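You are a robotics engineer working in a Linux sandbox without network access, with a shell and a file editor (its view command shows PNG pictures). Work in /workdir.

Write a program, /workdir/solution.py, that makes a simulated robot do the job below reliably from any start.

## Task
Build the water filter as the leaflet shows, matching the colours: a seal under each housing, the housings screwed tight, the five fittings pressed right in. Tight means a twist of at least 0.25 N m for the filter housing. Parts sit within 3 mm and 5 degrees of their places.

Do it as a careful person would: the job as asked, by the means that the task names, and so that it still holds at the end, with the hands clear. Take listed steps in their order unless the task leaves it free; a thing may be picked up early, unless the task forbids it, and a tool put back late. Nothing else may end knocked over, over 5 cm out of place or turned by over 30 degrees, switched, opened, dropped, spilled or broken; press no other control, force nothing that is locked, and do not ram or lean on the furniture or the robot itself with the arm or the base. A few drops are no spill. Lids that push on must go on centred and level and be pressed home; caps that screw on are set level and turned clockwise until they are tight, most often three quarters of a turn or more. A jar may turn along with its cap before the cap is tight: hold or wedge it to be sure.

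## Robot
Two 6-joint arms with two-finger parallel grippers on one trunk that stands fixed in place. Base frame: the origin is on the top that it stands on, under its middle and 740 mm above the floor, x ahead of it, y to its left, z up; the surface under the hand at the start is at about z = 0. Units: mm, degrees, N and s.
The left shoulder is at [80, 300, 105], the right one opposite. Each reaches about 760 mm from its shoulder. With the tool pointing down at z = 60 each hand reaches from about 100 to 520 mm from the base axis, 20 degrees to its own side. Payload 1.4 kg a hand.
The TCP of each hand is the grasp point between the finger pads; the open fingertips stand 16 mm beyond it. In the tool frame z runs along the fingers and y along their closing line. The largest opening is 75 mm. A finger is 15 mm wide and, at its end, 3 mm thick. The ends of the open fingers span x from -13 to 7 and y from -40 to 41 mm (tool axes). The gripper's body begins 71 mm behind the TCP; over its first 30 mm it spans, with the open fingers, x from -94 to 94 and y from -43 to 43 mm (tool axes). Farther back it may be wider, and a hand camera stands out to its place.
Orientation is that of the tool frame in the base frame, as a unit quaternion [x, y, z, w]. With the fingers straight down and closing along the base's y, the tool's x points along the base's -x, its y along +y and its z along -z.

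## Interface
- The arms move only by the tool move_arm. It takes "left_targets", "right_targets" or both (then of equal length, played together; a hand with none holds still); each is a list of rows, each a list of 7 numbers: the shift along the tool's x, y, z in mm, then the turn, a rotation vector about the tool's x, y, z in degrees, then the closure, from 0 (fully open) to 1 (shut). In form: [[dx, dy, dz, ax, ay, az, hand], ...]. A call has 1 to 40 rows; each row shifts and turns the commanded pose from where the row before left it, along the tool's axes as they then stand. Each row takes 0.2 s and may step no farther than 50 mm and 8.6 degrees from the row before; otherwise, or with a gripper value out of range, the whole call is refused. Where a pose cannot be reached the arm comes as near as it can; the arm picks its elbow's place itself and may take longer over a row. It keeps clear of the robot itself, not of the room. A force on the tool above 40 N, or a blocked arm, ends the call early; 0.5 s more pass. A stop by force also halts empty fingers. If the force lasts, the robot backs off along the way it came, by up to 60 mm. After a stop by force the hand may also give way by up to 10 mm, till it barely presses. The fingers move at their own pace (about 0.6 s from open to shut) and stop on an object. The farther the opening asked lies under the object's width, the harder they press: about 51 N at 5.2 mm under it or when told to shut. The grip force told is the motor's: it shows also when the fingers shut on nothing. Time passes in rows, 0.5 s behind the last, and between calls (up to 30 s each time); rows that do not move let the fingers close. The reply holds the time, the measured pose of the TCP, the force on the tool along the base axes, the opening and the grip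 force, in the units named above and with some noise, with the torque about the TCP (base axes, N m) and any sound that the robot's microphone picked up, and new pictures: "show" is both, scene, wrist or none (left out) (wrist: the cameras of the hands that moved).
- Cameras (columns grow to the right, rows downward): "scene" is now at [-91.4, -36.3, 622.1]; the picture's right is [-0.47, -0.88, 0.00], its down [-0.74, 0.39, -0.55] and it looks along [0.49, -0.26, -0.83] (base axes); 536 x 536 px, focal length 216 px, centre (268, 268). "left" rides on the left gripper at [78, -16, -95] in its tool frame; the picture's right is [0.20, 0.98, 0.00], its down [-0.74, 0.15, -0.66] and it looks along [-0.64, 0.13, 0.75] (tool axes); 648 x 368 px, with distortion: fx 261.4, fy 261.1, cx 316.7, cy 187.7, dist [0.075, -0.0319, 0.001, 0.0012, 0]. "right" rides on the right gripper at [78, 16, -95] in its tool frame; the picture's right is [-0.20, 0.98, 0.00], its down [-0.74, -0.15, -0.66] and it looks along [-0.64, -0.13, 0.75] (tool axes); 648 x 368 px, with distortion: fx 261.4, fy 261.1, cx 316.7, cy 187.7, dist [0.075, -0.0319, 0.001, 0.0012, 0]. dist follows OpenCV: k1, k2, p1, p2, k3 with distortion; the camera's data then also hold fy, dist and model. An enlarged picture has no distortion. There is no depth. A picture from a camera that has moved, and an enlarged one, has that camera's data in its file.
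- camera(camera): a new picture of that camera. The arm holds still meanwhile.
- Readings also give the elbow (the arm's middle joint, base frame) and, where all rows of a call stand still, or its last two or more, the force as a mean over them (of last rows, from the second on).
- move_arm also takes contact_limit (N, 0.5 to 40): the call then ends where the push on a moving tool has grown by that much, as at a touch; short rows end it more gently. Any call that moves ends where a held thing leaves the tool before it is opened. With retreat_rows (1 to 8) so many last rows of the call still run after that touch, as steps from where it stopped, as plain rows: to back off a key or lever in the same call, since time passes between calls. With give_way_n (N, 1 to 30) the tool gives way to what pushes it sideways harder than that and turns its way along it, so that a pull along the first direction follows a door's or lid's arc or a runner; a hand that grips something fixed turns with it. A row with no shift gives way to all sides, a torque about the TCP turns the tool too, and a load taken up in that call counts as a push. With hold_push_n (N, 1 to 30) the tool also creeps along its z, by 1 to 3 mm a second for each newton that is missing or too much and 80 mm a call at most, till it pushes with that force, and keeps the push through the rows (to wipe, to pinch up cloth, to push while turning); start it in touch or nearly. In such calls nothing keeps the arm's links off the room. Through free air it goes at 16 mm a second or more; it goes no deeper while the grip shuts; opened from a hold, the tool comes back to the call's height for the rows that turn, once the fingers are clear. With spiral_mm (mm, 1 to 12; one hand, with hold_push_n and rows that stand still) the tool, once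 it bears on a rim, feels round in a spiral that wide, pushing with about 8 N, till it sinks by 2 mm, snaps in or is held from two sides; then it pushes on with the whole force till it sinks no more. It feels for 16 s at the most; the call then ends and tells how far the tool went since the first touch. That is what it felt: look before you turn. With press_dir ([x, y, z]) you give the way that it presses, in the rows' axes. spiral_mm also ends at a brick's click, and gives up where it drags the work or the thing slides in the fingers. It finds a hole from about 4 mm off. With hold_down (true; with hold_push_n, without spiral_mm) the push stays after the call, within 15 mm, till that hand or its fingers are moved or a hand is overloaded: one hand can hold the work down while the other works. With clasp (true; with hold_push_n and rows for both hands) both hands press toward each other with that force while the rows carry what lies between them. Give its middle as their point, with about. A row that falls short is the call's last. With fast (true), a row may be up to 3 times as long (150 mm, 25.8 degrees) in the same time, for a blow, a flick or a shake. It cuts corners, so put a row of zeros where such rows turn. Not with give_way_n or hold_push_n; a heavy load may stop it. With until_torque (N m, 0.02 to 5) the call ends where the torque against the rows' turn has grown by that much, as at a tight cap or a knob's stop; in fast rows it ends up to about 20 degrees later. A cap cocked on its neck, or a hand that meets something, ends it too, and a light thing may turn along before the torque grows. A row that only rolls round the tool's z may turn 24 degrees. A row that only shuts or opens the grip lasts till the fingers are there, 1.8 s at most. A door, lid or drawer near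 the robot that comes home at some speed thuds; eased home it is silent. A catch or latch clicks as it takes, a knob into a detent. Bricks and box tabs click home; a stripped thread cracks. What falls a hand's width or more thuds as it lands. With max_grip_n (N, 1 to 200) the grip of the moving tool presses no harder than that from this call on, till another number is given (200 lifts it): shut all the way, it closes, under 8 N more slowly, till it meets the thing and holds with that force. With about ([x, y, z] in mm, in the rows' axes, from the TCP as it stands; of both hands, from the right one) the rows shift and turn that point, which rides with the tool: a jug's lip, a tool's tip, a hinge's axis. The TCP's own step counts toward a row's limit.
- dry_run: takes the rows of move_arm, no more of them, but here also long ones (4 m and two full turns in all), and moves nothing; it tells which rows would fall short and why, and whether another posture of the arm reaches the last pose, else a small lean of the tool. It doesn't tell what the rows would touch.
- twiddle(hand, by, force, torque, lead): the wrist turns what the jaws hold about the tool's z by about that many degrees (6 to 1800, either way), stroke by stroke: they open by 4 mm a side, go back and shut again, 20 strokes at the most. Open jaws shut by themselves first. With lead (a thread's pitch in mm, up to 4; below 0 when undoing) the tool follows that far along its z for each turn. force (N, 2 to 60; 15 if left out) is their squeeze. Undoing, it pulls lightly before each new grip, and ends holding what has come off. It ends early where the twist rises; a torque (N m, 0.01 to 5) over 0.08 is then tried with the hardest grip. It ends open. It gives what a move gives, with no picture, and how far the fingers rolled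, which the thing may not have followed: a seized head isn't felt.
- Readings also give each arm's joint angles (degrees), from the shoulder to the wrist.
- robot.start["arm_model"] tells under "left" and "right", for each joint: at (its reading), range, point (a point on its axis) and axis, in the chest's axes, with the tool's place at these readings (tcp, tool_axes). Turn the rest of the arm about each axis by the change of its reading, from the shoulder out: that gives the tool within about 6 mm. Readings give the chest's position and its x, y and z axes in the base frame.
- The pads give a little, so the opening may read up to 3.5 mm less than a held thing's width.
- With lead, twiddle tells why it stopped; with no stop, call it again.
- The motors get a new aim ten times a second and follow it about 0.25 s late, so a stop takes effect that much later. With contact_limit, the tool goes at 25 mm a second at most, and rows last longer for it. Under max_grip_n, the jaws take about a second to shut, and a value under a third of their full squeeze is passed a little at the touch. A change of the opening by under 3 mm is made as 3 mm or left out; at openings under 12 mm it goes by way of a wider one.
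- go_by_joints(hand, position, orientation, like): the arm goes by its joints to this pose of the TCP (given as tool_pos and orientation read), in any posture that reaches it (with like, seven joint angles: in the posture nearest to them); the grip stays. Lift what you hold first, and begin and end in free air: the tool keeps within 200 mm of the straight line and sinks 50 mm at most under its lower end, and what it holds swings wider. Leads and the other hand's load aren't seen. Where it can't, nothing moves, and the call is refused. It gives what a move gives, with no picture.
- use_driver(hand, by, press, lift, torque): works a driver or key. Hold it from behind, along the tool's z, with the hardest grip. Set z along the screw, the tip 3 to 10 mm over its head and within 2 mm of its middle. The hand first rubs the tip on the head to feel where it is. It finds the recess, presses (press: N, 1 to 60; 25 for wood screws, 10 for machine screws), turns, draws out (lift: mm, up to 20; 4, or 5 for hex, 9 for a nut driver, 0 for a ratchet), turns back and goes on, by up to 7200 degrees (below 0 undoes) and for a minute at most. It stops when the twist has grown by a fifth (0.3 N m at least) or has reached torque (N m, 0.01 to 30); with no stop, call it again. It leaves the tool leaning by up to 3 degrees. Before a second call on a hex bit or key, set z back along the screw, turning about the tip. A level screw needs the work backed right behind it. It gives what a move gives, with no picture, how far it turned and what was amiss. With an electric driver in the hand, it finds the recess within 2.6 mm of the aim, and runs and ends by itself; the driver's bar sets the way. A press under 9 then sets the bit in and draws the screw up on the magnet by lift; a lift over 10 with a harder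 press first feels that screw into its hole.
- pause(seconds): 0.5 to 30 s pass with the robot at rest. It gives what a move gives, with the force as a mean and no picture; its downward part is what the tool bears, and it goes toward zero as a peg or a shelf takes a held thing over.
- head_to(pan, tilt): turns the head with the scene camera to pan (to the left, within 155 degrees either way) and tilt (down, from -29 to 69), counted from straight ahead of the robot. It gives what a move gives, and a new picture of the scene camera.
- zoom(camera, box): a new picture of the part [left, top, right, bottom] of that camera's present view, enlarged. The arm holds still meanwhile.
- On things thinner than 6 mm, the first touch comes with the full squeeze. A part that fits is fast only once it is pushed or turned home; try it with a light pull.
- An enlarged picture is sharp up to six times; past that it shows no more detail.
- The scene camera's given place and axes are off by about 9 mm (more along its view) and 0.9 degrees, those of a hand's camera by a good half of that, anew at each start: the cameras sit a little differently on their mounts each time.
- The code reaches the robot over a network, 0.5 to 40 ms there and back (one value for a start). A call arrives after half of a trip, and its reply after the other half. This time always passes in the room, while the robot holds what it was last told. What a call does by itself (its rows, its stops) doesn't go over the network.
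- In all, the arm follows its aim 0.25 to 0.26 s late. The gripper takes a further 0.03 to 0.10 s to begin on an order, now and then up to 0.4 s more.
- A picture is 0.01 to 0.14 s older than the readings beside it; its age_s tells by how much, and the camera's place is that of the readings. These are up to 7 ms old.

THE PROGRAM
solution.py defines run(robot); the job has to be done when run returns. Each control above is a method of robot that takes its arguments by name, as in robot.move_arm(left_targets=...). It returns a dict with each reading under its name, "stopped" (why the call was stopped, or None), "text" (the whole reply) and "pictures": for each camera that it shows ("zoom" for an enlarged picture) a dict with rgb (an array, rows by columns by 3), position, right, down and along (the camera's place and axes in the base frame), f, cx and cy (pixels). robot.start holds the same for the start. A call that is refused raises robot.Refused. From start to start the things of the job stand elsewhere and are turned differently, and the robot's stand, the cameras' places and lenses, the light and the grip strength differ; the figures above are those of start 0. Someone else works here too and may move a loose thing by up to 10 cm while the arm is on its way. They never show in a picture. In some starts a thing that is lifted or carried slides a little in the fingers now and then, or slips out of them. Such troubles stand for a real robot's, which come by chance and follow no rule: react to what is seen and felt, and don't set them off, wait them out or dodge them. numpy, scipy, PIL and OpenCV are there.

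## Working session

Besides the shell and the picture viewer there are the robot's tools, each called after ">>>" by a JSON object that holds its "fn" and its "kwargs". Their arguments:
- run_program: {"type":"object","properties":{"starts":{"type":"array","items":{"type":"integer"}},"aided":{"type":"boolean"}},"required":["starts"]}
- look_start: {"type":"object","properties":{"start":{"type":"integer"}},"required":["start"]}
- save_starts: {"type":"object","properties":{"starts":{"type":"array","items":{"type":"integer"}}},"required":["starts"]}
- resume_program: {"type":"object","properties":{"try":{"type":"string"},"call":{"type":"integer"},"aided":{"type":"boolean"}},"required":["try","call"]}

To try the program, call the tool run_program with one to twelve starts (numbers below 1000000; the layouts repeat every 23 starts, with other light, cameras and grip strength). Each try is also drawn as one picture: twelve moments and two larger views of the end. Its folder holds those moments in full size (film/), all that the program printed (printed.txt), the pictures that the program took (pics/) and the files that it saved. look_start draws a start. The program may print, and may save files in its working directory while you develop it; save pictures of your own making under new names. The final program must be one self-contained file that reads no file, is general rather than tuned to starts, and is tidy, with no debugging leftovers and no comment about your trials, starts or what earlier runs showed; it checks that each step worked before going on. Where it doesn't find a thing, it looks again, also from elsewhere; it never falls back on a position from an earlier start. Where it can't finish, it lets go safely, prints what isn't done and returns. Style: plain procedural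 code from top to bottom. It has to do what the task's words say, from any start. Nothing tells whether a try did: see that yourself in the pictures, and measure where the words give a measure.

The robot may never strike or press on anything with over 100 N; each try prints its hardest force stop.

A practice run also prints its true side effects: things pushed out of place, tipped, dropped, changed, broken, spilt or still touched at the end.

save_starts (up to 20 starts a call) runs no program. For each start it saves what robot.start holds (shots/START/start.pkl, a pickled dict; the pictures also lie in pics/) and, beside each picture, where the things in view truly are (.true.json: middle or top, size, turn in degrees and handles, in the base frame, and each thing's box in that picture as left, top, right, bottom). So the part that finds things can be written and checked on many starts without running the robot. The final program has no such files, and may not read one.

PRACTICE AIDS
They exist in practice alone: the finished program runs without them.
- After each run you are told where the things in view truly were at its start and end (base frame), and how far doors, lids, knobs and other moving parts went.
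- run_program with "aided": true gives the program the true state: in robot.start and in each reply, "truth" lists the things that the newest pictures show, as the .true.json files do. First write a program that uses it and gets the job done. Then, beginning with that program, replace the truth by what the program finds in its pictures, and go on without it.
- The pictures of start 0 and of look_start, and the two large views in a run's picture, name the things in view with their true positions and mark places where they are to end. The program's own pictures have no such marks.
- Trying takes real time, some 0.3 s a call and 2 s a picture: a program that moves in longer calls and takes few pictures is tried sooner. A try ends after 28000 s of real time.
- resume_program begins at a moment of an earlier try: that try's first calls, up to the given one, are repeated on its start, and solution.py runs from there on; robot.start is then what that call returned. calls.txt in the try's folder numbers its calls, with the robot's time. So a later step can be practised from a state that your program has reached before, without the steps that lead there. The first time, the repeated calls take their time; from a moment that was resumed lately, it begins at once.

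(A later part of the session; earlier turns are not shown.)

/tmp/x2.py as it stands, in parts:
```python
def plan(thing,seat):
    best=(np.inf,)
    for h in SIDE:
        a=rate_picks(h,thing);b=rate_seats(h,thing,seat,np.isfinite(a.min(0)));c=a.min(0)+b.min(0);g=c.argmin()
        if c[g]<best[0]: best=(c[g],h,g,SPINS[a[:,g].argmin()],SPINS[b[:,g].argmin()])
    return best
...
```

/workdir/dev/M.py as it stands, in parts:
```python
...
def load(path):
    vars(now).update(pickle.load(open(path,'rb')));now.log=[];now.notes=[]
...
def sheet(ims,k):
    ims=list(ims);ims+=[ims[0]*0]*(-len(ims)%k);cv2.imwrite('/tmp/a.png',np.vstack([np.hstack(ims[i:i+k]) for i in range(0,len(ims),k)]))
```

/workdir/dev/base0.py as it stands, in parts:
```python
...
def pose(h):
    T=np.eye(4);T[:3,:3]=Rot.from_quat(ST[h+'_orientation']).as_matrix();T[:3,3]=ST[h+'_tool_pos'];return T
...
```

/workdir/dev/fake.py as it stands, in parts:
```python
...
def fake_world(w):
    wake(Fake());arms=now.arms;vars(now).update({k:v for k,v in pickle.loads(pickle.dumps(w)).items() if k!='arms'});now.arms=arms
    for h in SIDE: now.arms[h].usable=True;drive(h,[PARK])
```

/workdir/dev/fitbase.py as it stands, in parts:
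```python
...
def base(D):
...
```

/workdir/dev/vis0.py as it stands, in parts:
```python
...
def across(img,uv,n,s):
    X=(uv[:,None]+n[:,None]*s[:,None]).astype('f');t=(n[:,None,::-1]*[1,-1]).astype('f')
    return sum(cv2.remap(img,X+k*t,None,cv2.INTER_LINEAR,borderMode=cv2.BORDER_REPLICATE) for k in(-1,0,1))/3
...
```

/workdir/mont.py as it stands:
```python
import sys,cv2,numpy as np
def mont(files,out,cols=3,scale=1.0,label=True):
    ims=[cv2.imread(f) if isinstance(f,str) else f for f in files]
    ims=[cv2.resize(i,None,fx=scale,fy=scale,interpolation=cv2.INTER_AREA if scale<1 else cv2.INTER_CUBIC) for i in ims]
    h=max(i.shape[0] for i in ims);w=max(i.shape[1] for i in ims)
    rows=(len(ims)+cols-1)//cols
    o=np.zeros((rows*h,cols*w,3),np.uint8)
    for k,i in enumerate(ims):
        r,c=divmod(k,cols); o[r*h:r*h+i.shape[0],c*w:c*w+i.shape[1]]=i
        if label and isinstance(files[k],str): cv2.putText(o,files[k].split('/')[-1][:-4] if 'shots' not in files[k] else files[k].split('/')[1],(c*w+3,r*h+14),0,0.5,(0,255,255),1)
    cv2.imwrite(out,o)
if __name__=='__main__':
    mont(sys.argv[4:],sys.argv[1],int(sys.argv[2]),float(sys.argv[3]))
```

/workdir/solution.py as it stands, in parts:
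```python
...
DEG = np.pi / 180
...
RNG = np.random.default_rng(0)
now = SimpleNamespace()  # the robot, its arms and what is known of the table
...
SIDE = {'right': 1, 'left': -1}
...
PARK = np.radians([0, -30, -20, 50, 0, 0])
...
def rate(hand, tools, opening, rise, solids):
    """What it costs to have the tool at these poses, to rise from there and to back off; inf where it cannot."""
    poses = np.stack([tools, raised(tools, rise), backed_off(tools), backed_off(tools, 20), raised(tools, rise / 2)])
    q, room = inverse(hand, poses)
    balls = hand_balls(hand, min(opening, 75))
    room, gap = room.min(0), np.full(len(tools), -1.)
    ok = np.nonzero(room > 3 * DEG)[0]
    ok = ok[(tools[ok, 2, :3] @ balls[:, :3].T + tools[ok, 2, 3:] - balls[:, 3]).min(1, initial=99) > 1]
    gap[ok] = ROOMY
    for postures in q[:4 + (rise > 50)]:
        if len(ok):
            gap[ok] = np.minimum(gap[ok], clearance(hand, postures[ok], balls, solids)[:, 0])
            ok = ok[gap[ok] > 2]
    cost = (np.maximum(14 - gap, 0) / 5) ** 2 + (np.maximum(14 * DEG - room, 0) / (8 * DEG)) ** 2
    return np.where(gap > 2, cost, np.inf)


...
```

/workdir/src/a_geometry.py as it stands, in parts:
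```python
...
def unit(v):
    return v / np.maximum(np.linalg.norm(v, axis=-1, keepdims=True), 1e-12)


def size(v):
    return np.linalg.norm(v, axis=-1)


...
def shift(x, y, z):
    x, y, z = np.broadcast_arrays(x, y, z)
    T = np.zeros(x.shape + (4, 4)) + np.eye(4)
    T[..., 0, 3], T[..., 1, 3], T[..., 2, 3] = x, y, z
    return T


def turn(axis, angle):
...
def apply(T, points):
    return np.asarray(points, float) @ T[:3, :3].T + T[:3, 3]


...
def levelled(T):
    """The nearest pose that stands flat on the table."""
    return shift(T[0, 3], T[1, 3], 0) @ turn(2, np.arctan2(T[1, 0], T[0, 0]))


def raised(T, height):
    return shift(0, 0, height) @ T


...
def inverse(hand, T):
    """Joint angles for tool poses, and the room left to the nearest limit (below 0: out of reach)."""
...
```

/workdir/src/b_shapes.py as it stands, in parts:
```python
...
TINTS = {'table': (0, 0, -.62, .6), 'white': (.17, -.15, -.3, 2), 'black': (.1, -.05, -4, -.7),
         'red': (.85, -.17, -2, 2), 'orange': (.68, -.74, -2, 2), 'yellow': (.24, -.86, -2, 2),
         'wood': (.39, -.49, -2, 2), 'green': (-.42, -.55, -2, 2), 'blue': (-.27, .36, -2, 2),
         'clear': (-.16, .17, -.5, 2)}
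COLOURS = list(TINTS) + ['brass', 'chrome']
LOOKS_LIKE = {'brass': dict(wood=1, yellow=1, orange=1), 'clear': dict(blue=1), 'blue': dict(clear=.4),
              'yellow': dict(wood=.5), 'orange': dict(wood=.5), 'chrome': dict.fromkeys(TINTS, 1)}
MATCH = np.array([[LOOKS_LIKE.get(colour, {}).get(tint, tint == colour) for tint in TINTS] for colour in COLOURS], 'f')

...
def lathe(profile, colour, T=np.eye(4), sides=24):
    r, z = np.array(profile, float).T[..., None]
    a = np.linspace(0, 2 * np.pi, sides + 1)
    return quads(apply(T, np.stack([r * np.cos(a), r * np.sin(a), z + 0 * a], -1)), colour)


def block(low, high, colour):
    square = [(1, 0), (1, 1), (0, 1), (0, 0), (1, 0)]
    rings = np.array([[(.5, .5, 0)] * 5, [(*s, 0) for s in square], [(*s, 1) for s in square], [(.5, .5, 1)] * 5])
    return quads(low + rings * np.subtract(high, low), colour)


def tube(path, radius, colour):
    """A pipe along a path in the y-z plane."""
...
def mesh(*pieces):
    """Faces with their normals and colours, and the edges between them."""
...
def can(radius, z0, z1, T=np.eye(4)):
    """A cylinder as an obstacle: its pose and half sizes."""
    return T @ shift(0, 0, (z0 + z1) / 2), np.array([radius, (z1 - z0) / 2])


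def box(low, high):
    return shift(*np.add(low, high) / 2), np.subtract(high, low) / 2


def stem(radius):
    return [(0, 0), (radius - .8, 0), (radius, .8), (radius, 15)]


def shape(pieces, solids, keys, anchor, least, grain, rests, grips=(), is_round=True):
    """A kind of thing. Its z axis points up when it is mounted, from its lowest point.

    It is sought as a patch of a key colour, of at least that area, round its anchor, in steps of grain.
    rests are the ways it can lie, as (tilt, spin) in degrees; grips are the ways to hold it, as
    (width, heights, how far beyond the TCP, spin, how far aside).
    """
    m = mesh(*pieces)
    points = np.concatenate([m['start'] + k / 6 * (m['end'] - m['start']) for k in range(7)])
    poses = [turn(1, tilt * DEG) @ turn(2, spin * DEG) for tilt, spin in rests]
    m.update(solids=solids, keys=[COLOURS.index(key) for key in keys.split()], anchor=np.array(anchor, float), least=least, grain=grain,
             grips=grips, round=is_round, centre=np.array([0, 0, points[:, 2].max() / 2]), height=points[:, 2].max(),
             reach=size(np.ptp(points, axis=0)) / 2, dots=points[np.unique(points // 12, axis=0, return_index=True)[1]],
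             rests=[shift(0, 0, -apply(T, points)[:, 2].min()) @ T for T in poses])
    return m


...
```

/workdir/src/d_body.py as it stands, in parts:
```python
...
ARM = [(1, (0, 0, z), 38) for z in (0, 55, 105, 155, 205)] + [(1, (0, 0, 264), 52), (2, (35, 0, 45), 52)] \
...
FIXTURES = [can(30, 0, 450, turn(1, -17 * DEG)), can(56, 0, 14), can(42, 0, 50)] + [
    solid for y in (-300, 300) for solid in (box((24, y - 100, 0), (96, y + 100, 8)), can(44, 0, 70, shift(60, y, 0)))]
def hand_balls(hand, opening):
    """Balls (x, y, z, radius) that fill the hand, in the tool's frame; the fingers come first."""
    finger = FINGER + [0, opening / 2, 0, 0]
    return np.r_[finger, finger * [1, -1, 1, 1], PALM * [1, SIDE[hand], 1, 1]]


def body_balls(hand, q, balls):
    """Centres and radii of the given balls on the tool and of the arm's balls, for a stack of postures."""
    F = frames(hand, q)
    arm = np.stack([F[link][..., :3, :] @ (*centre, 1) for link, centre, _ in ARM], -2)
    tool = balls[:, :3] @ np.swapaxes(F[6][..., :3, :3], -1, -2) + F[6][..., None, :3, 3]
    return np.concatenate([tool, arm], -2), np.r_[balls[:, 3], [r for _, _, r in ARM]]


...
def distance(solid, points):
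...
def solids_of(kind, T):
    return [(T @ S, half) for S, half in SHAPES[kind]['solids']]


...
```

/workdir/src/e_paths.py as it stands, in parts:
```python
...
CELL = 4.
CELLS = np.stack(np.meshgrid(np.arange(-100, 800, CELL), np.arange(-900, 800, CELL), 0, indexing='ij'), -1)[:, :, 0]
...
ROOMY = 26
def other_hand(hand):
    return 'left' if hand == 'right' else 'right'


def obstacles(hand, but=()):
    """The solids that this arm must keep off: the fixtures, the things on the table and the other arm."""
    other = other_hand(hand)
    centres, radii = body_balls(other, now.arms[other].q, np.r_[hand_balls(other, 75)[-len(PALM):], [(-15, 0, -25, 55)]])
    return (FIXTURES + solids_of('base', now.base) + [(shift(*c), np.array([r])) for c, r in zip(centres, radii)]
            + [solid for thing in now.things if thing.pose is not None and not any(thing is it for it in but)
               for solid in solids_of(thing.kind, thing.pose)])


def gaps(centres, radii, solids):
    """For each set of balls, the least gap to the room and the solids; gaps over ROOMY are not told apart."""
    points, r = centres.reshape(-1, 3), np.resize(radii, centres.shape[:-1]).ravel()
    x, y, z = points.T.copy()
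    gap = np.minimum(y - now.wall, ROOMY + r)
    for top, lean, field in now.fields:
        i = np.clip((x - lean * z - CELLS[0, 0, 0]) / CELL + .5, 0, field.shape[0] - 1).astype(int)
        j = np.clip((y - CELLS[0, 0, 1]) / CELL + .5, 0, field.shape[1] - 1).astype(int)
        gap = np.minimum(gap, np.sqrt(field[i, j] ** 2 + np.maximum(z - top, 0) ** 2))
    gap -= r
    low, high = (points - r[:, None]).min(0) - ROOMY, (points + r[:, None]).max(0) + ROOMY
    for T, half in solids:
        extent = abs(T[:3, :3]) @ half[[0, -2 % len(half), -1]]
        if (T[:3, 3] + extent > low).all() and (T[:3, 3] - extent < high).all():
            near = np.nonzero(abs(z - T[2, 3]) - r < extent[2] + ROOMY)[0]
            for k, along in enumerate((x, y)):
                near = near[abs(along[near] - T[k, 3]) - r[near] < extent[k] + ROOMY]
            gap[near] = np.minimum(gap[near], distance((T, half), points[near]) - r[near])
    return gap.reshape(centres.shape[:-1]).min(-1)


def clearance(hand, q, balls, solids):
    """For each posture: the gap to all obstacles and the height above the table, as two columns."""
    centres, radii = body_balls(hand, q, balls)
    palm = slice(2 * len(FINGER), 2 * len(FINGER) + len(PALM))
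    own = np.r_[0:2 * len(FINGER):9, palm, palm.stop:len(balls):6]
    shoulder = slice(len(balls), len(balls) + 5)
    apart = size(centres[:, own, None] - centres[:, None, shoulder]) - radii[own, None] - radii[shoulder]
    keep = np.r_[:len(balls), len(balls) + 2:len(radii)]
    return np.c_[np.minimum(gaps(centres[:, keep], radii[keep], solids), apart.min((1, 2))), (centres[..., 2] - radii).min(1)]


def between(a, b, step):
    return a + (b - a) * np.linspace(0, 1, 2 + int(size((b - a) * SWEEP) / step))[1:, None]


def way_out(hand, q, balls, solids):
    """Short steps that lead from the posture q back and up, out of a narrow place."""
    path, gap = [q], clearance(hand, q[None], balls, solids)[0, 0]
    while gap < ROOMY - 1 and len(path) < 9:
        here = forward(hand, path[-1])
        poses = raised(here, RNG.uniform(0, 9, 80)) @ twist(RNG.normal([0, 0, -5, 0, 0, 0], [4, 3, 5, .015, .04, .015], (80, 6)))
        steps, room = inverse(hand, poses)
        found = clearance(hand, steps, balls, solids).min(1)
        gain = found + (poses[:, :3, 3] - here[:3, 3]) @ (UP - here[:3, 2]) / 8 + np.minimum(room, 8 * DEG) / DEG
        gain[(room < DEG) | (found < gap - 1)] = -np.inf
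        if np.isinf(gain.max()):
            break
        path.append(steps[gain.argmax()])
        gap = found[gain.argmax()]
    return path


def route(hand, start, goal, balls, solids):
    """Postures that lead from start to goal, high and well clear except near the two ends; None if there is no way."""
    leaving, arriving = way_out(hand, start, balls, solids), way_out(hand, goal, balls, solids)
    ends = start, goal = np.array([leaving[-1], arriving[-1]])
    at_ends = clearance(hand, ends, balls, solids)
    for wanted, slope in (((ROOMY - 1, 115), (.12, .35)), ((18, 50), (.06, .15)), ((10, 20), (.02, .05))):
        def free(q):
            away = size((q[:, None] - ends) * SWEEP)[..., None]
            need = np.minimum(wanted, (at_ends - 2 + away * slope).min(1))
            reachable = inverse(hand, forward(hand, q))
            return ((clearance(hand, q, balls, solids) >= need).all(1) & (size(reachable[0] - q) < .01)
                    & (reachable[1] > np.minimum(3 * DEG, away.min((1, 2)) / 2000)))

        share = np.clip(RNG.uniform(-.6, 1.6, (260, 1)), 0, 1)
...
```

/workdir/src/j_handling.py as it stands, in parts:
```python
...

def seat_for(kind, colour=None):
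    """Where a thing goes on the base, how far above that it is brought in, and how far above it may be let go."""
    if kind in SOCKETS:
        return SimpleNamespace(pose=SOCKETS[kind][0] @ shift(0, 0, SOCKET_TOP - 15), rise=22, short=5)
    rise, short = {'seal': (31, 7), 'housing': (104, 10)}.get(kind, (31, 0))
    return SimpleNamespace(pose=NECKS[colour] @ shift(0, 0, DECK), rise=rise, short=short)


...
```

```bash
cd /workdir; cp -r src /tmp/src_old; python - <<'E'
import re
def sub(f,a,b,n=1):
    s=open(f).read();assert a in s,(f,a);open(f,'w').write(s.replace(a,b,n))
f='src/b_shapes.py';s=open(f).read()
s=s[:s.index('def shape(')]+'''def across(width, heights, depths, spins=(0,), aside=0, spare=15, leans=range(-100, 101, 10), cost=0):
    """Grips across a thing's axis, which lies that deep beyond the TCP: tool pose, width, opening and cost."""
    return [(turn(2, spin * DEG) @ shift(0, aside, height) @ turn(1, (180 + lean) * DEG) @ shift(0, 0, -depth),
             width, min(width + spare, 75), cost + .06 * depth)
            for spin in spins for height in heights for depth in depths for lean in leans]


def cramped(width, height, length, depths, leans=(0,)):
    """Grips that get a lying fitting out of a narrow place: with the fingers barely open, or from end to end."""
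    ends = [(shift(0, 0, length / 2) @ turn(0, side * 90 * DEG) @ G, *rest) for side in (1, -1)
            for G, *rest in across(length, (0,), depths, spare=10, leans=leans, cost=3)]
    return ends + across(width, (height,), depths, spare=7, leans=(-120, -105, -90, -75, -60, 60, 75, 90, 105, 120), cost=3) * (width > 0)


def shape(pieces, solids, keys, anchor, least, grain, rests, grips=(), is_round=True):
    """A kind of thing. Its z axis points up when it is mounted, from its lowest point.

    It is sought as a patch of a key colour, of at least that area, round its anchor, in steps of grain.
    rests are the ways it can lie, as (tilt, spin) in degrees.
    """
    m = mesh(*pieces)
    points = np.concatenate([m['start'] + k / 6 * (m['end'] - m['start']) for k in range(7)])
    poses = [turn(1, tilt * DEG) @ turn(2, spin * DEG) for tilt, spin in rests]
    m.update(solids=solids, keys=[COLOURS.index(key) for key in keys.split()], anchor=np.array(anchor, float),
             least=least, grain=grain, grips=grips, round=is_round, centre=np.array([0, 0, points[:, 2].max() / 2]),
             reach=size(np.ptp(points, axis=0)) / 2, dots=points[np.unique(points // 12, axis=0, return_index=True)[1]],
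             rests=[raised(T, -apply(T, points)[:, 2].min()) for T in poses])
    return m


def cartridge(colour):
    profile = [(5.6, 0), (18.1, 0), (18.1, 8), (17.6, 8.1), (17.6, 86.9), (18.1, 87), (18.1, 95), (5.6, 95), (5.6, 0)]
    return shape([lathe(profile, colour, sides=32)], [can(18, 0, 95)], colour, (0, 0, 60), 600, 5, [(0, 0), (90, 0)],
                 across(36, (50,), (0,), spare=20) + across(36, (66, 82), (0,), spare=20, cost=.3))


NECKS = {colour: shift(87 * (k - 1), 30.5, 0) for k, colour in enumerate(['yellow', 'black', 'orange'])}
SOCKETS = {name: (shift(54 * (k - 2), -45.45, 0), colour, bore) for k, (name, colour, bore) in enumerate(
    [('elbow', 'blue', 5.05), ('gauge', 'black', 4.65), ('bung', 'red', 6.), ('knob', 'green', 3.75), ('spout', 'chrome', 6.9)])}
DECK, NECK_TOP, SPIGOT_TOP, SOCKET_TOP, RACK_TOP = 30., 44.8, 53., 47.8, 24.
RACK_HOLES = [(-83.5, -29.7, 7.), (-30, 25, 4.), (15, -29.5, 4.7), (50, 25, 6.3), (95, -29.5, 5.3)]
NOZZLE = shift(0, 0, 31) @ turn(0, 90 * DEG)
BEND = np.linspace(0, np.pi / 2, 7)
SWAN = np.r_[[(0, 0, 34)], np.c_[0 * BEND, 27 * np.cos(BEND) - 27, 104.3 + 27 * np.sin(BEND)],
             np.c_[0 * BEND, -43.3 - 17 * np.sin(BEND), 114.3 + 17 * np.cos(BEND)], [(0, -60.3, 99)]]

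SHAPES = {
    'base': shape(
        [lathe([(19.5, DECK), (22.7, DECK), (22.7, NECK_TOP), (19.5, NECK_TOP), (19.5, DECK)], colour, T, 32)
         for colour, T in NECKS.items()]
        + [lathe([(4.95, DECK), (4.95, 50), (3, SPIGOT_TOP), (0, SPIGOT_TOP)], colour, T, 16) for colour, T in NECKS.items()]
        + [lathe([(11.45, DECK), (11.45, SOCKET_TOP), (bore, SOCKET_TOP), (bore, DECK)], colour, T)
           for T, colour, bore in SOCKETS.values()],
        [box((-135, -68, 0), (135, 68, DECK))] + [can(22.7, 0, NECK_TOP, T) for T in NECKS.values()]
        + [can(5, 0, SPIGOT_TOP, T) for T in NECKS.values()] + [can(11.5, 0, SOCKET_TOP, T) for T, _, _ in SOCKETS.values()],
        'red', (0, -45.45, 42), 150, 3.5, [], is_round=False),
    'rack': shape(
        [block((-112, -47.3, 0), (112, 47.3, RACK_TOP), 'wood')]
        + [lathe([(r + more, 0), (r * more, 0)], colour, shift(x, y, RACK_TOP), 16)
           for x, y, r in RACK_HOLES[1:] for more, colour in ((1, 'wood'), (0, 'hole'))],
        [box((-112, -47.3, 0), (112, 47.3, RACK_TOP))], 'wood', (0, 0, RACK_TOP), 7000, 11, [(0, 0)], is_round=False),
    'board': shape([block((-120, -33, 0), (120, 33, 5), 'wood')],
                   [box((-120, -33, 0), (120, 33, 5))] + [can(26, 0, 16, shift(x, 0, 0)) for x in (-87, 0, 87)],
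                   'wood', (0, 0, 5), 3000, 11, [(0, 0)], is_round=False),
    'seal': shape(
        [lathe([(24.3, 0), (29, 0), (29, 5), (24.3, 5), (24.3, 0)], 'red', sides=32)], [can(29, 0, 5)],
        'red', (0, 0, 5), 150, 2.2, [(0, 0)],
        [grip for lean in range(-30, 31, 10) for aside in (26, -26) for grip in across(
            4.7, (2 + abs(lean) / 8.5,), (16,), aside=aside, spare=13, leans=(lean,), cost=(lean / 17) ** 2 - 1)]),
    'yellow': cartridge('yellow'), 'black': cartridge('black'), 'orange': cartridge('orange'),
    'housing': shape(
        [lathe([(24.1, 14), (24.1, 0), (28.4, 0), (28.4, 14), (27.8, 14.1)], 'blue', sides=32),
         lathe([(27.8, 14.1), (27.8, 92)], 'clear', sides=32),
         lathe([(27.8, 92), (27.8, 103), (24.7, 106), (0, 106)], 'blue', sides=32),
         lathe([(0, 92), (24.1, 92), (24.1, 14)], 'clear', sides=32)],
        [can(28.3, 0, 106)], 'blue', (0, 0, 99), 350, 6, [(0, 0), (90, 0), (180, 0)],
        across(56, (50, 70), (0,), spare=19) + across(56, (36, 90), (0,), spare=19, cost=.5)),
    'elbow': shape(
        [lathe(stem(4.75) + [(8.9, 15), (8.9, 36.6), (5.9, 41), (0, 41)], 'blue'),
         lathe([(6.3, 0), (6.3, 23.2), (5.4, 24.2), (0, 24.2)], 'blue', NOZZLE)],
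        [can(4.75, 0, 15), can(9, 15, 41), can(6.3, 0, 24.2, NOZZLE)], 'blue', (0, 0, 29), 120, 2.5, [(90, 0), (90, 180)],
        across(33, (31,), (6, 10, 12.5), (0,), -7.6) + across(33, (31,), (6, 10, 12.5), (180,), 7.6)
        + across(18, (28,), (2, 8), (90, 270)) + across(9.5, (3,), (10,), (0, 180), spare=10, cost=4)
        + cramped(0, 0, 41, (10,), (-120, -105, -90, -75, -60, 60, 75, 90, 105, 120)), False),
    'gauge': shape(
        [lathe(stem(4.25) + [(6, 15), (6, 21)], 'brass'), lathe([(6, 21), (17, 21), (17, 37), (15.3, 37)], 'black', sides=32),
         lathe([(15.3, 37), (0, 37)], 'white', sides=32)],
        [can(5, 0, 21), can(17, 21, 37)], 'black white', (0, 0, 27), 100, 2.5, [(90, 0), (58, 0), (180, 0), (0, 0)],
        across(34, (29, 32), (3, 8, 11)) + across(8.5, (8,), (10,), spare=12, cost=3) + cramped(34, 29, 37, (10,))),
    'bung': shape(
        [lathe(stem(5.45) + [(10, 15), (10, 29.5), (7.5, 32), (0, 32)], 'red')],
        [can(5.5, 0, 15), can(10.3, 15, 32)], 'red', (0, 0, 22), 100, 2.5, [(90, 0), (72, 0), (180, 0), (0, 0)],
        across(20.5, (22, 25), (6, 10, 12.5)) + cramped(20.5, 23, 32, (10,))),
    'knob': shape(
        [lathe(stem(3.3), 'brass'), lathe([(3.3, 15), (8.9, 15), (8.9, 21), (0, 21)], 'green'),
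         lathe([(0, 21), (15, 21), (15, 34.3), (12.1, 38), (0, 38)], 'green', sides=6)],
        [can(3.3, 0, 15), can(9, 15, 21), can(15, 21, 38)], 'green', (0, 0, 29), 150, 3,
        [(90, 30), (90, 0), (60, 0), (60, 30), (180, 0)],
        across(28, (28,), (3, 7, 11)) + across(6.6, (4,), (10,), spare=12, cost=4) + cramped(29, 28, 38, (10,))),
    'spout': shape(
        [lathe(stem(6.5) + [(10, 15), (10, 31), (6.8, 34), (0, 34)], 'chrome'), tube(SWAN, 4.7, 'chrome')],
        [can(6.5, 0, 15), can(10, 15, 34), can(5, 34, 115), box((-5, -65, 118), (5, -5, 136)), can(5, 99, 125, shift(0, -60, 0))],
        '', (0, 0, 25), 100, 3, [(90, 0), (90, 180)],
        across(20, (26,), (6, 10), range(0, 360, 15), spare=22)
        + [grip for height in (48, 70, 92) for grip in across(9.4, (height,), (3,), range(0, 360, 15), spare=26, cost=height / 30)], False),
}
SHAPES['base']['rests'] = [np.eye(4)]
'''
s=s.replace("COLOURS = list(TINTS) + ['brass', 'chrome']","COLOURS = list(TINTS) + ['brass', 'chrome', 'hole']")
s=s.replace("LOOKS_LIKE = {'brass': dict(wood=1, yellow=1, orange=1), 'clear': dict(blue=1), 'blue': dict(clear=.4),\n              'yellow': dict(wood=.5), 'orange': dict(wood=.5), 'chrome': dict.fromkeys(TINTS, 1)}",
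"LOOKS_LIKE = {'brass': dict(wood=1, yellow=1, orange=1), 'clear': dict(blue=1), 'blue': dict(clear=.4),\n              'yellow': dict(wood=.5), 'orange': dict(wood=.5), 'chrome': dict.fromkeys(TINTS, 1),\n              'hole': dict(wood=1, black=1)}")
open(f,'w').write(s)
f='src/e_paths.py'
sub(f,'''the things on the table and the other arm."""
    other = other_hand(hand)
    centres, radii = body_balls(other, now.arms[other].q,''','''the things on the table and the other, parked arm."""
    other = other_hand(hand)
    centres, radii = body_balls(other, PARK,''')
sub(f,'"""For each set of balls, the least gap to the room and the solids; gaps over ROOMY are not told apart."""','"""The gap from each ball to the room and the solids; gaps over ROOMY are not told apart."""')
sub(f,"return gap.reshape(centres.shape[:-1]).min(-1)","return gap.reshape(centres.shape[:-1])")
s=open(f).read();a=s.index('def clearance');b=s.index('def between')
s=s[:a]+'''def clearance(hand, q, balls, solids):
    """Three columns, for each posture: the gap at the fingertips, the gap elsewhere and the height above the table."""
    centres, radii = body_balls(hand, q, balls)
    own = np.nonzero((balls[:, 2] < -60) | (np.arange(len(balls)) % 6 == 0))[0]
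    shoulder = slice(len(balls), len(balls) + 5)
    apart = size(centres[:, own, None] - centres[:, None, shoulder]) - radii[own, None] - radii[shoulder]
    keep = np.r_[:len(balls), len(balls) + 2:len(radii)]
    gap, tips = gaps(centres[:, keep], radii[keep], solids), np.r_[balls[:, 2] > -25, np.zeros(len(ARM) - 2, bool)]
    return np.c_[gap[:, tips].min(1), np.minimum(gap[:, ~tips].min(1), apart.min((1, 2))), (centres[..., 2] - radii).min(1)]


'''+s[b:]
s=s.replace("solids)[0, 0]\n","solids)[0, :2].min()\n")
s=s.replace("(((ROOMY - 1, 115), (.12, .35)), ((18, 50), (.06, .15)), ((10, 20), (.02, .05)))","(((25, 25, 115), (.12, .12, .35)), ((18, 18, 50), (.06, .06, .15)), ((8, 10, 20), (.02, .02, .05)))")
open(f,'w').write(s)
E
cat > src/i_grasps.py <<'E'


# ---------------------------------------------------------------- choosing how to hold a thing

SPINS = turn(2, np.arange(24) * 15 * DEG)
LIFT = 25
RELAY_COST = 5


def own_gap(kind, tools, opening):
    balls = hand_balls('right', opening)
    centres = balls[:, :3] @ np.swapaxes(tools[..., :3, :3], -1, -2) + tools[..., None, :3, 3]
    return np.min([(distance(solid, centres) - balls[:, 3]).min(-1) for solid in SHAPES[kind]['solids']], 0)


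def all_grasps(kind):
    """The grips that keep the hand off the thing, and for each how far back the fingers are clear of it."""
    found, steps = [], np.arange(20, 105, 5)
    for G, width, opening, cost in SHAPES[kind]['grips']:
        if kind == 'seal' or own_gap(kind, G, min(opening + 3, 75)) > 3.5:
            clear = own_gap(kind, G @ shift(0, 0, -steps), width / 2) > 3
            found.append(SimpleNamespace(tool=G, width=width, opening=opening, cost=cost, back=steps[clear.argmax() if clear.any() else -1] + 8))
    return np.array(found)


GRASPS = {kind: all_grasps(kind) for kind in SHAPES if SHAPES[kind]['grips']}


def backed_off(tool, far):
    return tool @ shift(0, 0, -far)


def hands():
    return [hand for hand, arm in now.arms.items() if arm.usable]


def rate(hand, tools, backs, balls, rise, solids):
    """What it costs to have the tool at these poses, to rise from there and to back off; inf where it cannot."""
    cost = np.full(len(tools), np.inf)
    ok = np.nonzero((tools[:, 2, :3] @ balls[:, :3].T + tools[:, 2, 3:] - balls[:, 3]).min(1) > .5)[0]
    ok = ok[inverse(hand, tools[ok])[1] > 3 * DEG]
    tools, backs = tools[ok], backs[ok]
    q, room = inverse(hand, np.stack([tools, raised(tools, rise), backed_off(tools, backs), backed_off(tools, backs / 2), raised(tools, rise / 2)]))
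    room, gap = room.min(0), np.full((len(ok), 3), 99.)
    for postures in q[:4 + (rise > 50)]:
        left = (room > 3 * DEG) & (gap > (.5, 4, -9)).all(1)
        if left.any():
            gap[left] = np.minimum(gap[left], clearance(hand, postures[left], balls, solids))
    view = np.arcsin(tools[:, 2, :3] @ unit(now.arms[hand].eye[:3, 3]))
    short = np.c_[(9 - gap[:, 0]) / 4, (18 - gap[:, 1]) / 5, (14 * DEG - room) / (8 * DEG), (36 * DEG - view) / (10 * DEG)]
    cost[ok] = np.where((room > 3 * DEG) & (gap > (.5, 4, -9)).all(1), (np.maximum(short, 0) ** 2).sum(1), np.inf)
    return cost


def rate_holds(hand, thing, poses, grasps, rise, opened=None):
    """The cost of holding a thing at each of the poses, turned by each of its spins, by each of the grasps."""
    poses = poses[:, None] @ spins_of(thing.kind)
    cost, solids = np.full(poses.shape[:2] + (len(grasps),), np.inf), obstacles(hand, [thing])
    openings = np.array([grasp.opening if opened is None else min(grasp.width + opened, grasp.opening) for grasp in grasps])
    for opening in np.unique(openings):
        some, balls = openings == opening, hand_balls(hand, opening)
        tools = poses[:, :, None] @ np.array([grasp.tool for grasp in grasps[some]])
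        backs = np.resize([grasp.back for grasp in grasps[some]], tools.shape[:3])
        balls = balls[balls[:, 2] < -8] if thing.kind == 'seal' else balls
        cost[..., some] = rate(hand, tools.reshape(-1, 4, 4), backs.ravel(), balls, rise, solids).reshape(backs.shape)
    return cost


def spins_of(kind):
    return SPINS if SHAPES[kind]['round'] else SPINS[:1]


def rate_picks(hand, thing, poses, grasps):
    return rate_holds(hand, thing, poses, grasps, LIFT) + [grasp.cost for grasp in grasps]


def rate_seats(hand, thing, seat, grasps):
    return rate_holds(hand, thing, raised(now.base @ seat.pose, seat.short)[None], grasps, seat.rise - seat.short, 9)[0]


def cheapest(cost, count):
    order = np.argsort(cost)[:count]
    return order[np.isfinite(cost[order])]


def free_places(thing, count):
    """Poses in which a thing can lie on the table with room all round."""
    m = SHAPES[thing.kind]
    rests = np.array(m['rests'][:1 + (thing.kind not in ('gauge', 'bung', 'knob', 'seal')) + (thing.kind == 'housing')])
    poses = turn(2, RNG.uniform(0, 2 * np.pi, 12 * count)) @ rests[RNG.integers(len(rests), size=12 * count)]
    spots = RNG.uniform((120, -560, 0), (560, 260, 0), (12 * count, 3))
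    poses[:, :2, 3] += spots[:, :2] - poses[:, :2, :3] @ m['centre']
    dots = np.swapaxes(poses[:, :3, :3] @ m['dots'].T, 1, 2) + poses[:, None, :3, 3]
    return poses[gaps(dots, np.full(len(m['dots']), 6.), obstacles('right', [thing])).min(1) > ROOMY - 1][:count]


def relays(thing, seats):
    """Free places from which a thing can be taken to its seat, with what that costs."""
    found, grasps = [], GRASPS[thing.kind]
    for _ in range(8):
        poses = free_places(thing, 40)
        cost = np.full(len(poses), np.inf)
        for hand, at_seat in seats.items():
            best = cheapest(at_seat + [grasp.cost for grasp in grasps] + RNG.random(len(grasps)), 16)
            if len(best):
                cost = np.minimum(cost, (rate_picks(hand, thing, poses, grasps[best]).min(1) + at_seat[best]).min(1))
        found += [(cost[k], poses[k]) for k in cheapest(cost, 40)]
        if sum(c < min(at_seat.min() for at_seat in seats.values()) + 3 for c, _ in found) >= 14:
            break
    found = sorted(found, key=lambda relay: relay[0])[:24] + [(30, T) for T in free_places(thing, 12)]
    return (np.array(column) for column in zip(*found))


def plan_fetch(things, seat):
    """The best thing, hand and grasp for a seat, going there at once or by way of a place on the table."""
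    grasps, plans = GRASPS[things[0].kind], []
    seats = {hand: rate_seats(hand, things[0], seat, grasps).min(0) for hand in hands()}
    picks = [(thing, hand, rate_picks(hand, thing, thing.pose[None], grasps)[0].min(0) + thing.trouble[hand])
             for thing in things for hand in hands()]
    for thing, hand, cost in picks:
        plans += [((cost + seats[hand])[k], thing, hand, grasps[k], None) for k in cheapest(cost + seats[hand], 1)]
    least = min(cost.min() for cost in seats.values()) + min(cost.min() for _, _, cost in picks)
    if all(plan[0] > least + RELAY_COST for plan in plans):
        onward, places = relays(things[0], seats)
        for thing, hand, cost in picks:
            best = cheapest(cost + RNG.random(len(cost)) / 2, 14)
            if len(best):
                total = rate_holds(hand, thing, raised(places, 2), grasps[best], LIFT, 9).min(1) + onward[:, None] + cost[best]
                plans += [(total.min(0)[k] + RELAY_COST, thing, hand, grasps[best[k]], (onward, places)) for k in cheapest(total.min(0), 1)]
    return min(plans, key=lambda plan: plan[0], default=None)
E
cat > /tmp/t10.py <<'E'
# planning statistics on truth layouts
exec(open('dev/M.py').read());exec(open('dev/fake.py').read());cv2.setNumThreads(1)
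def seat_for(kind, colour=None):
    if kind in SOCKETS: return SimpleNamespace(pose=SOCKETS[kind][0] @ shift(0, 0, SOCKET_TOP - 15), rise=24, short=1.5)
    rise, short = {'seal': (28, 10), 'housing': (104, 10)}.get(kind, (32, 0))
    return SimpleNamespace(pose=NECKS[colour] @ shift(0, 0, DECK), rise=rise, short=short)
print({k:len(v) for k,v in GRASPS.items()})
def lean(g): return '%d/w%d/o%d'%(np.degrees(np.arctan2(g.tool[2,0],-g.tool[2,2])),g.width,g.opening)
for d,w,tr,D in pickle.load(open(f'/tmp/world{sys.argv[1]}.pkl','rb')):
    fake_world(w);out=d[-8:]+': ';t0=time.time()
    R=[t for t in now.things if t.kind=='rack'][0];R.pose=levelled(R.pose)
    if R.pose[0,0]<0: R.pose=R.pose@turn(2,np.pi)
    now.things.append(SimpleNamespace(kind='spout',pose=R.pose@shift(-83.5,-29.7,8.5)@turn(2,-90*DEG)@turn(0,3*DEG),seat=None))
    for t in now.things: t.trouble=dict(left=0,right=0)
    far=sorted(NECKS,key=lambda c:-min(size((now.base@NECKS[c])[:2,3]-(60,y)) for y in(-300,300)))
    for kind,col in [('seal',c) for c in far]+[(c,c) for c in far]+[('housing',c) for c in far]+[(k,None) for k in('bung','gauge','elbow','spout','knob')]:
        ts=[t for t in now.things if t.kind==kind and not t.seat];seat=seat_for(kind,col)
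        if not ts:
            out+=f'{kind[:3]}:missing ';now.things.append(SimpleNamespace(kind=kind,pose=now.base@seat.pose,seat=seat));continue
        pl=plan_fetch(ts,seat)
        if pl is None:
            t=ts[0];out+=f'{kind[:3]}:NONE(pick %.0f seat %.0f) '%(min(rate_picks(h,t,t.pose[None],GRASPS[kind]).min() for h in SIDE),min(rate_seats(h,t,seat,GRASPS[kind]).min() for h in SIDE))
        else: t=pl[1];out+=f'{kind[:3]}:{pl[0]:.0f}{pl[2][0]}{"*" if pl[4] else ""}'+(f'({lean(pl[3])}) ' if pl[0]>12 else ' ')
        t.pose,t.seat=now.base@seat.pose,seat
    print(out,'%.0fs'%(time.time()-t0),flush=True)
E
sed -i 's/^def seat_for/def old_seat_for/' src/j_handling.py
export OMP_NUM_THREADS=1 OPENBLAS_NUM_THREADS=1; (python /tmp/t10.py 0 > /tmp/o0 2>&1 & python /tmp/t10.py 1 > /tmp/o1 2>&1; wait); cat /tmp/o0 /tmp/o1
```

```text
{'seal': 14, 'yellow': 63, 'black': 63, 'orange': 63, 'housing': 68, 'elbow': 244, 'gauge': 141, 'bung': 138, 'knob': 80, 'spout': 1277}
8_start0: sea:-0r sea:-0r sea:-0r ora:0r yel:0r bla:1r hou:1r hou:2r hou:36r*(-100/w56/o75) bun:15r*(-100/w20/o35) gau:16r(-40/w34/o49) elb:43r*(75/w41/o51) spo:8r kno:NONE(pick inf seat 4)  6s
8_start2: sea:-0r sea:-0r sea:-0r ora:1r yel:0r bla:0r hou:1r hou:1r hou:35r*(-80/w56/o75) bun:28r*(-100/w20/o35) gau:missing elb:56r*(49/w33/o48) spo:NONE(pick 2 seat 0) kno:NONE(pick inf seat 4)  7s
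9_start1: sea:-0r sea:-0r sea:-0r yel:0r bla:0r ora:0r hou:1l hou:4l hou:7r* bun:5r gau:missing elb:39r*(75/w41/o51) spo:5r kno:NONE(pick inf seat 0)  4s
_start12: sea:-0r sea:-0r sea:-0r yel:0l bla:0r ora:0r hou:2l hou:9l* hou:35l*(-90/w56/o75) bun:10l* gau:0r elb:missing spo:NONE(pick 2 seat 0) kno:12r*  9s
_start17: sea:-0r sea:-0r sea:-0r ora:missing yel:0r bla:0r hou:0r hou:8l* hou:missing bun:20r(49/w20/o35) gau:missing elb:NONE(pick inf seat 0) spo:9r kno:27r*(-100/w28/o43)  5s
_start20: sea:-0r sea:-0r sea:-0r yel:0r bla:1r ora:0r hou:2r hou:28r*(99/w56/o75) hou:14r*(-90/w56/o75) bun:5r gau:missing elb:missing spo:5r kno:NONE(pick inf seat 0)  5s
9_start3: sea:-0r sea:-0r sea:0r yel:0r bla:0r ora:2r hou:1r hou:7r* hou:NONE(pick 1 seat 0) bun:missing gau:NONE(pick inf seat 0) elb:NONE(pick inf seat 1) spo:6r kno:NONE(pick inf seat 0)  5s
{'seal': 14, 'yellow': 63, 'black': 63, 'orange': 63, 'housing': 68, 'elbow': 244, 'gauge': 141, 'bung': 138, 'knob': 80, 'spout': 1277}
_start13: sea:-0r sea:0r sea:1r yel:1l bla:1l ora:missing hou:0r hou:7r* hou:19l*(-100/w56/o75) bun:19r*(99/w20/o35) gau:1r elb:NONE(pick inf seat 1) spo:NONE(pick 2 seat 0) kno:NONE(pick inf seat 0)  4s
8_start4: sea:-0r sea:-0r sea:-0r ora:0r bla:0r yel:5l hou:3l hou:3r hou:35l*(99/w56/o75) bun:36r*(89/w20/o35) gau:0r elb:38r*(-100/w33/o48) spo:NONE(pick 3 seat 0) kno:NONE(pick inf seat 0)  5s
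_start10: sea:-0r sea:-0r sea:-0r ora:0r yel:1r bla:0r hou:7r* hou:2r hou:20r*(-80/w56/o75) bun:5r gau:NONE(pick inf seat 0) elb:NONE(pick inf seat 0) spo:11r kno:29r*(99/w28/o43)  5s
_start14: sea:-0r sea:-0r sea:-0r yel:1l bla:1r ora:0r hou:1l hou:10l* hou:11r* bun:2r gau:0r elb:NONE(pick 2 seat 1) spo:5r kno:9r*  5s
_start19: sea:-0r sea:-0r sea:0l yel:0r bla:1l ora:1l hou:1r hou:8l* hou:18r*(80/w56/o75) bun:18r*(0/w32/o42) gau:NONE(pick inf seat 0) elb:49r*(75/w41/o51) spo:NONE(pick 3 seat 0) kno:16r*(-100/w28/o43)  7s
_start22: sea:-0r sea:-0r sea:-0r yel:0r bla:2l ora:0r hou:1l hou:12r*(80/w56/o75) hou:35l*(-90/w56/o75) bun:10r* gau:15r(-40/w34/o49) elb:39r*(89/w41/o51) spo:5r kno:NONE(pick inf seat 0)  6s
9_start8: sea:-0r sea:-0r sea:0r ora:0l bla:1l yel:1r hou:1l hou:1r hou:29l*(99/w56/o75) bun:NONE(pick inf seat 0) gau:missing elb:NONE(pick inf seat 0) spo:NONE(pick 2 seat 0) kno:44r*(80/w6/o18)  6s
```

```bash
cd /workdir; cat > dev/top.py <<'E'
def topview(x0=0,x1=680,y0=-700,y1=300,z=1.,text=''):
    im=np.full((int((y1-y0)*z),int((x1-x0)*z),3),60,np.uint8);X,Y=np.meshgrid(x0+np.arange(im.shape[1])/z,y1-np.arange(im.shape[0])/z)
    i=((X-CELLS[0,0,0])/CELL+.5).astype(int).clip(0,CELLS.shape[0]-1);j=((Y-CELLS[0,0,1])/CELL+.5).astype(int).clip(0,CELLS.shape[1]-1)
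    for k,col in enumerate([(120,0,120),(0,110,0),(0,130,130),(0,0,150)]): im[now.fields[k][2][i,j]==0]=col
    im[Y<now.wall]=(150,150,150)
    def px(P): return np.round(np.stack([P[...,0]-x0,y1-P[...,1]],-1)*z).astype(np.int32)
    P=np.stack([X,Y,0*X+4],-1)
    for s in FIXTURES+solids_of('base',now.base)[:1]: im[distance(s,P)<0]=(200,200,200)
    C=dict(rack=(60,110,150),board=(60,110,150),seal=(0,0,255),yellow=(0,230,230),black=(0,0,0),orange=(0,130,255),housing=(255,200,120),elbow=(255,50,0),gauge=(0,0,0),bung=(0,0,255),knob=(0,200,0),spout=(255,255,255))
    for t in now.things:
        if t.pose is not None:
            for f in px(apply(t.pose,SHAPES[t.kind]['faces'])): cv2.fillConvexPoly(im,f,C[t.kind])
    cv2.putText(im,text,(5,20),0,.7,(0,255,255),2);return im
E
cat > /tmp/t11.py <<'E'
exec(open('dev/M.py').read());exec(open('dev/fake.py').read());exec(open('dev/top.py').read());ims=[]
for d,w,tr,D in pickle.load(open(f'/tmp/world0.pkl','rb'))+pickle.load(open(f'/tmp/world1.pkl','rb')):
    fake_world(w)
    R=[t for t in now.things if t.kind=='rack'][0];R.pose=levelled(R.pose)
    if R.pose[0,0]<0: R.pose=R.pose@turn(2,np.pi)
    now.things.append(SimpleNamespace(kind='spout',pose=R.pose@shift(-83.5,-29.7,8.5)@turn(2,-90*DEG)@turn(0,3*DEG),seat=None))
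    ims.append(topview(0,700,now.wall-20,now.wall+440,.68,d[-8:]+' %.0f'%now.wall)[:312])
sheet(ims,4)
E
python /tmp/t11.py
```

```text
(no output)
```

View /tmp/a.png

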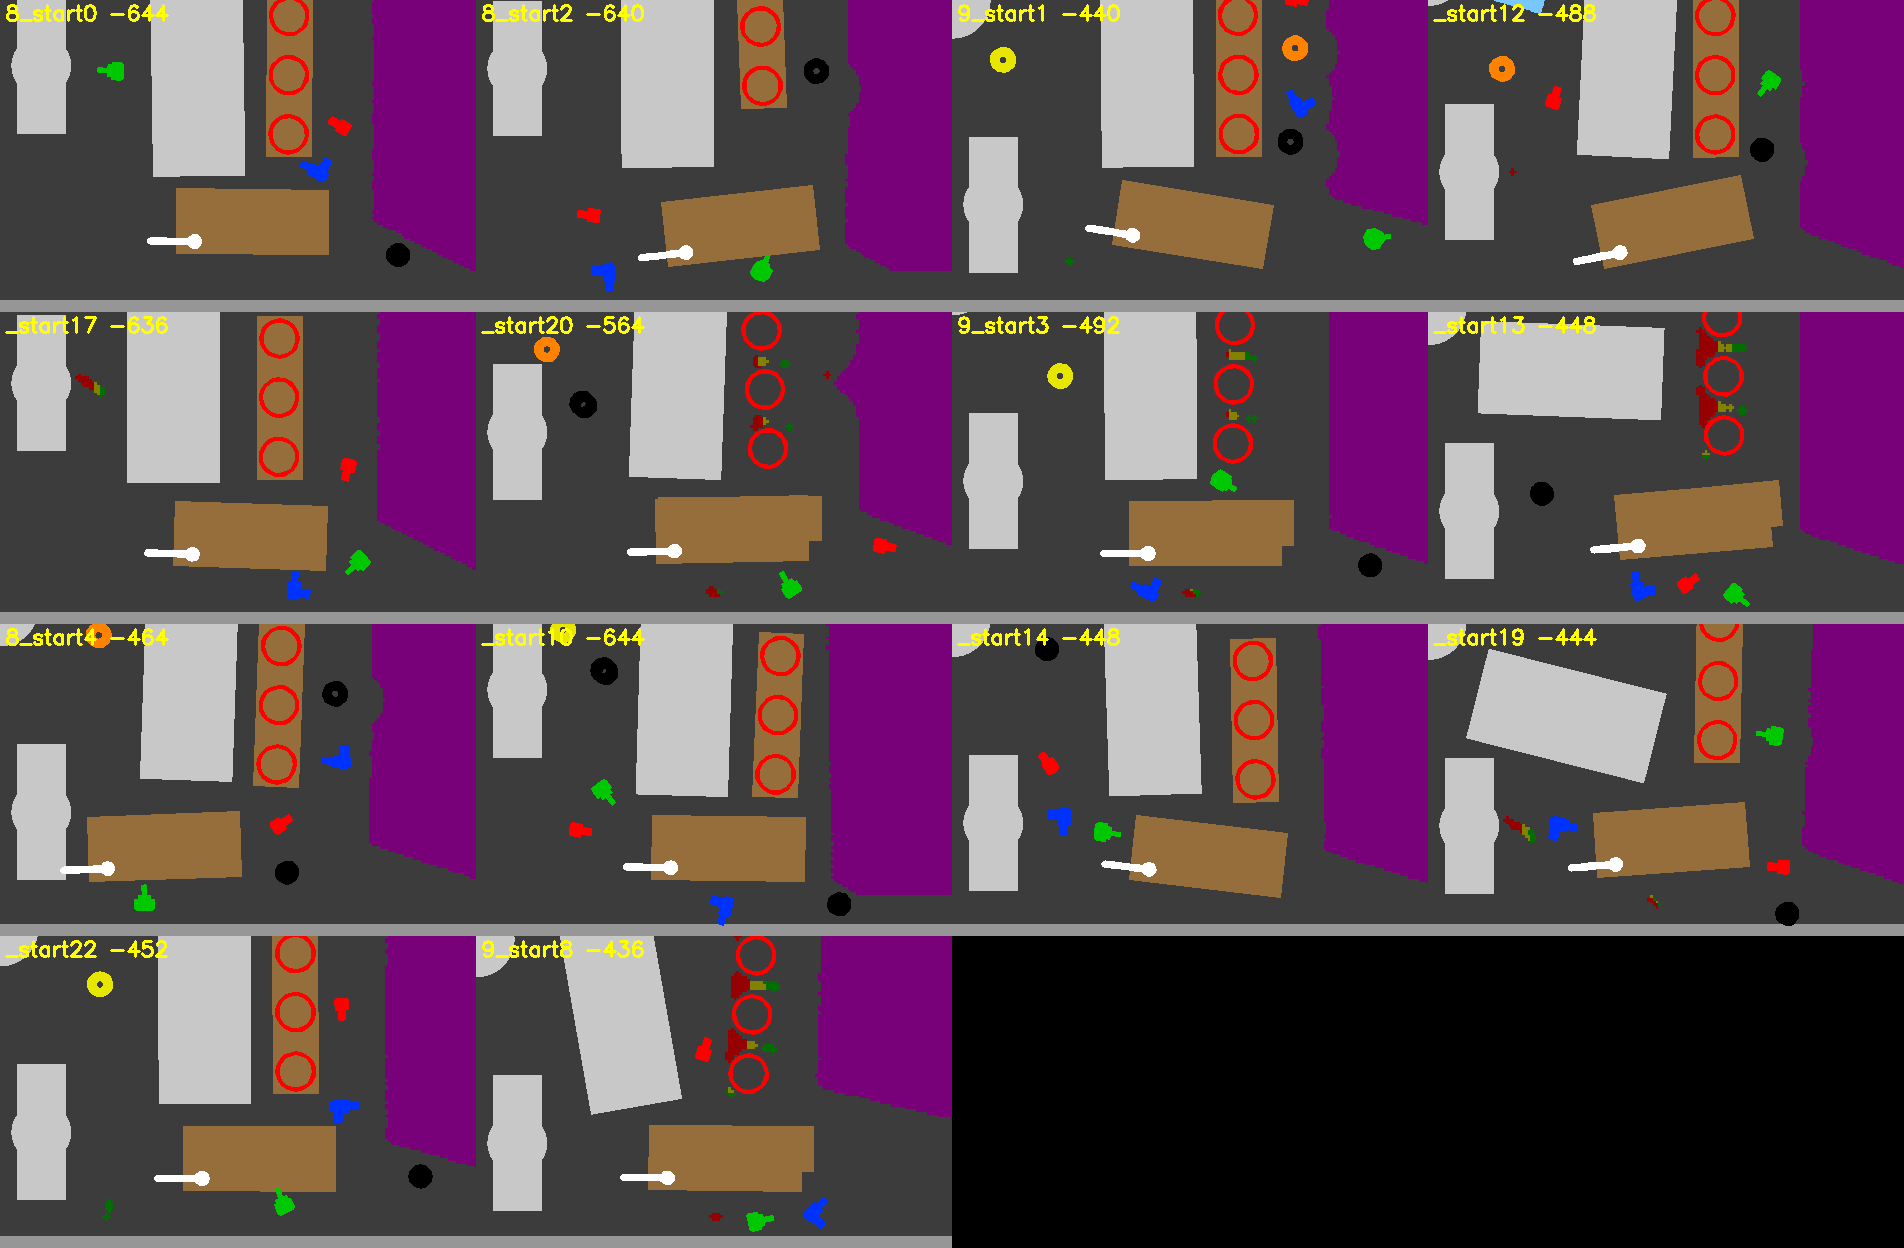

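```bash
cd /workdir; ls runs/024_start1/film | head -20; python - <<'E'
import cv2,numpy as np,glob
a=cv2.imread('runs/024_start1/film.png');print(a.shape)
fs=sorted(glob.glob('runs/024_start1/pics/*_right.png'));b=cv2.imread(fs[-5]);c=cv2.imread(fs[-4])
h=a.shape[0];e=a[int(h*.45):];e=cv2.resize(e,None,fx=1296/e.shape[1],fy=1296/e.shape[1])
cv2.imwrite('/tmp/a.png',np.vstack([e,np.clip(np.hstack([b,c])*1.3,0,255).astype(np.uint8)]))
E
```

```text
00_213s.png
01_213s.png
02_213s.png
03_224s.png
04_224s.png
05_224s.png
06_224s.png
07_224s.png
08_224s.png
09_224s.png
10_224s.png
11_224s.png
(1000, 1280, 3)
```

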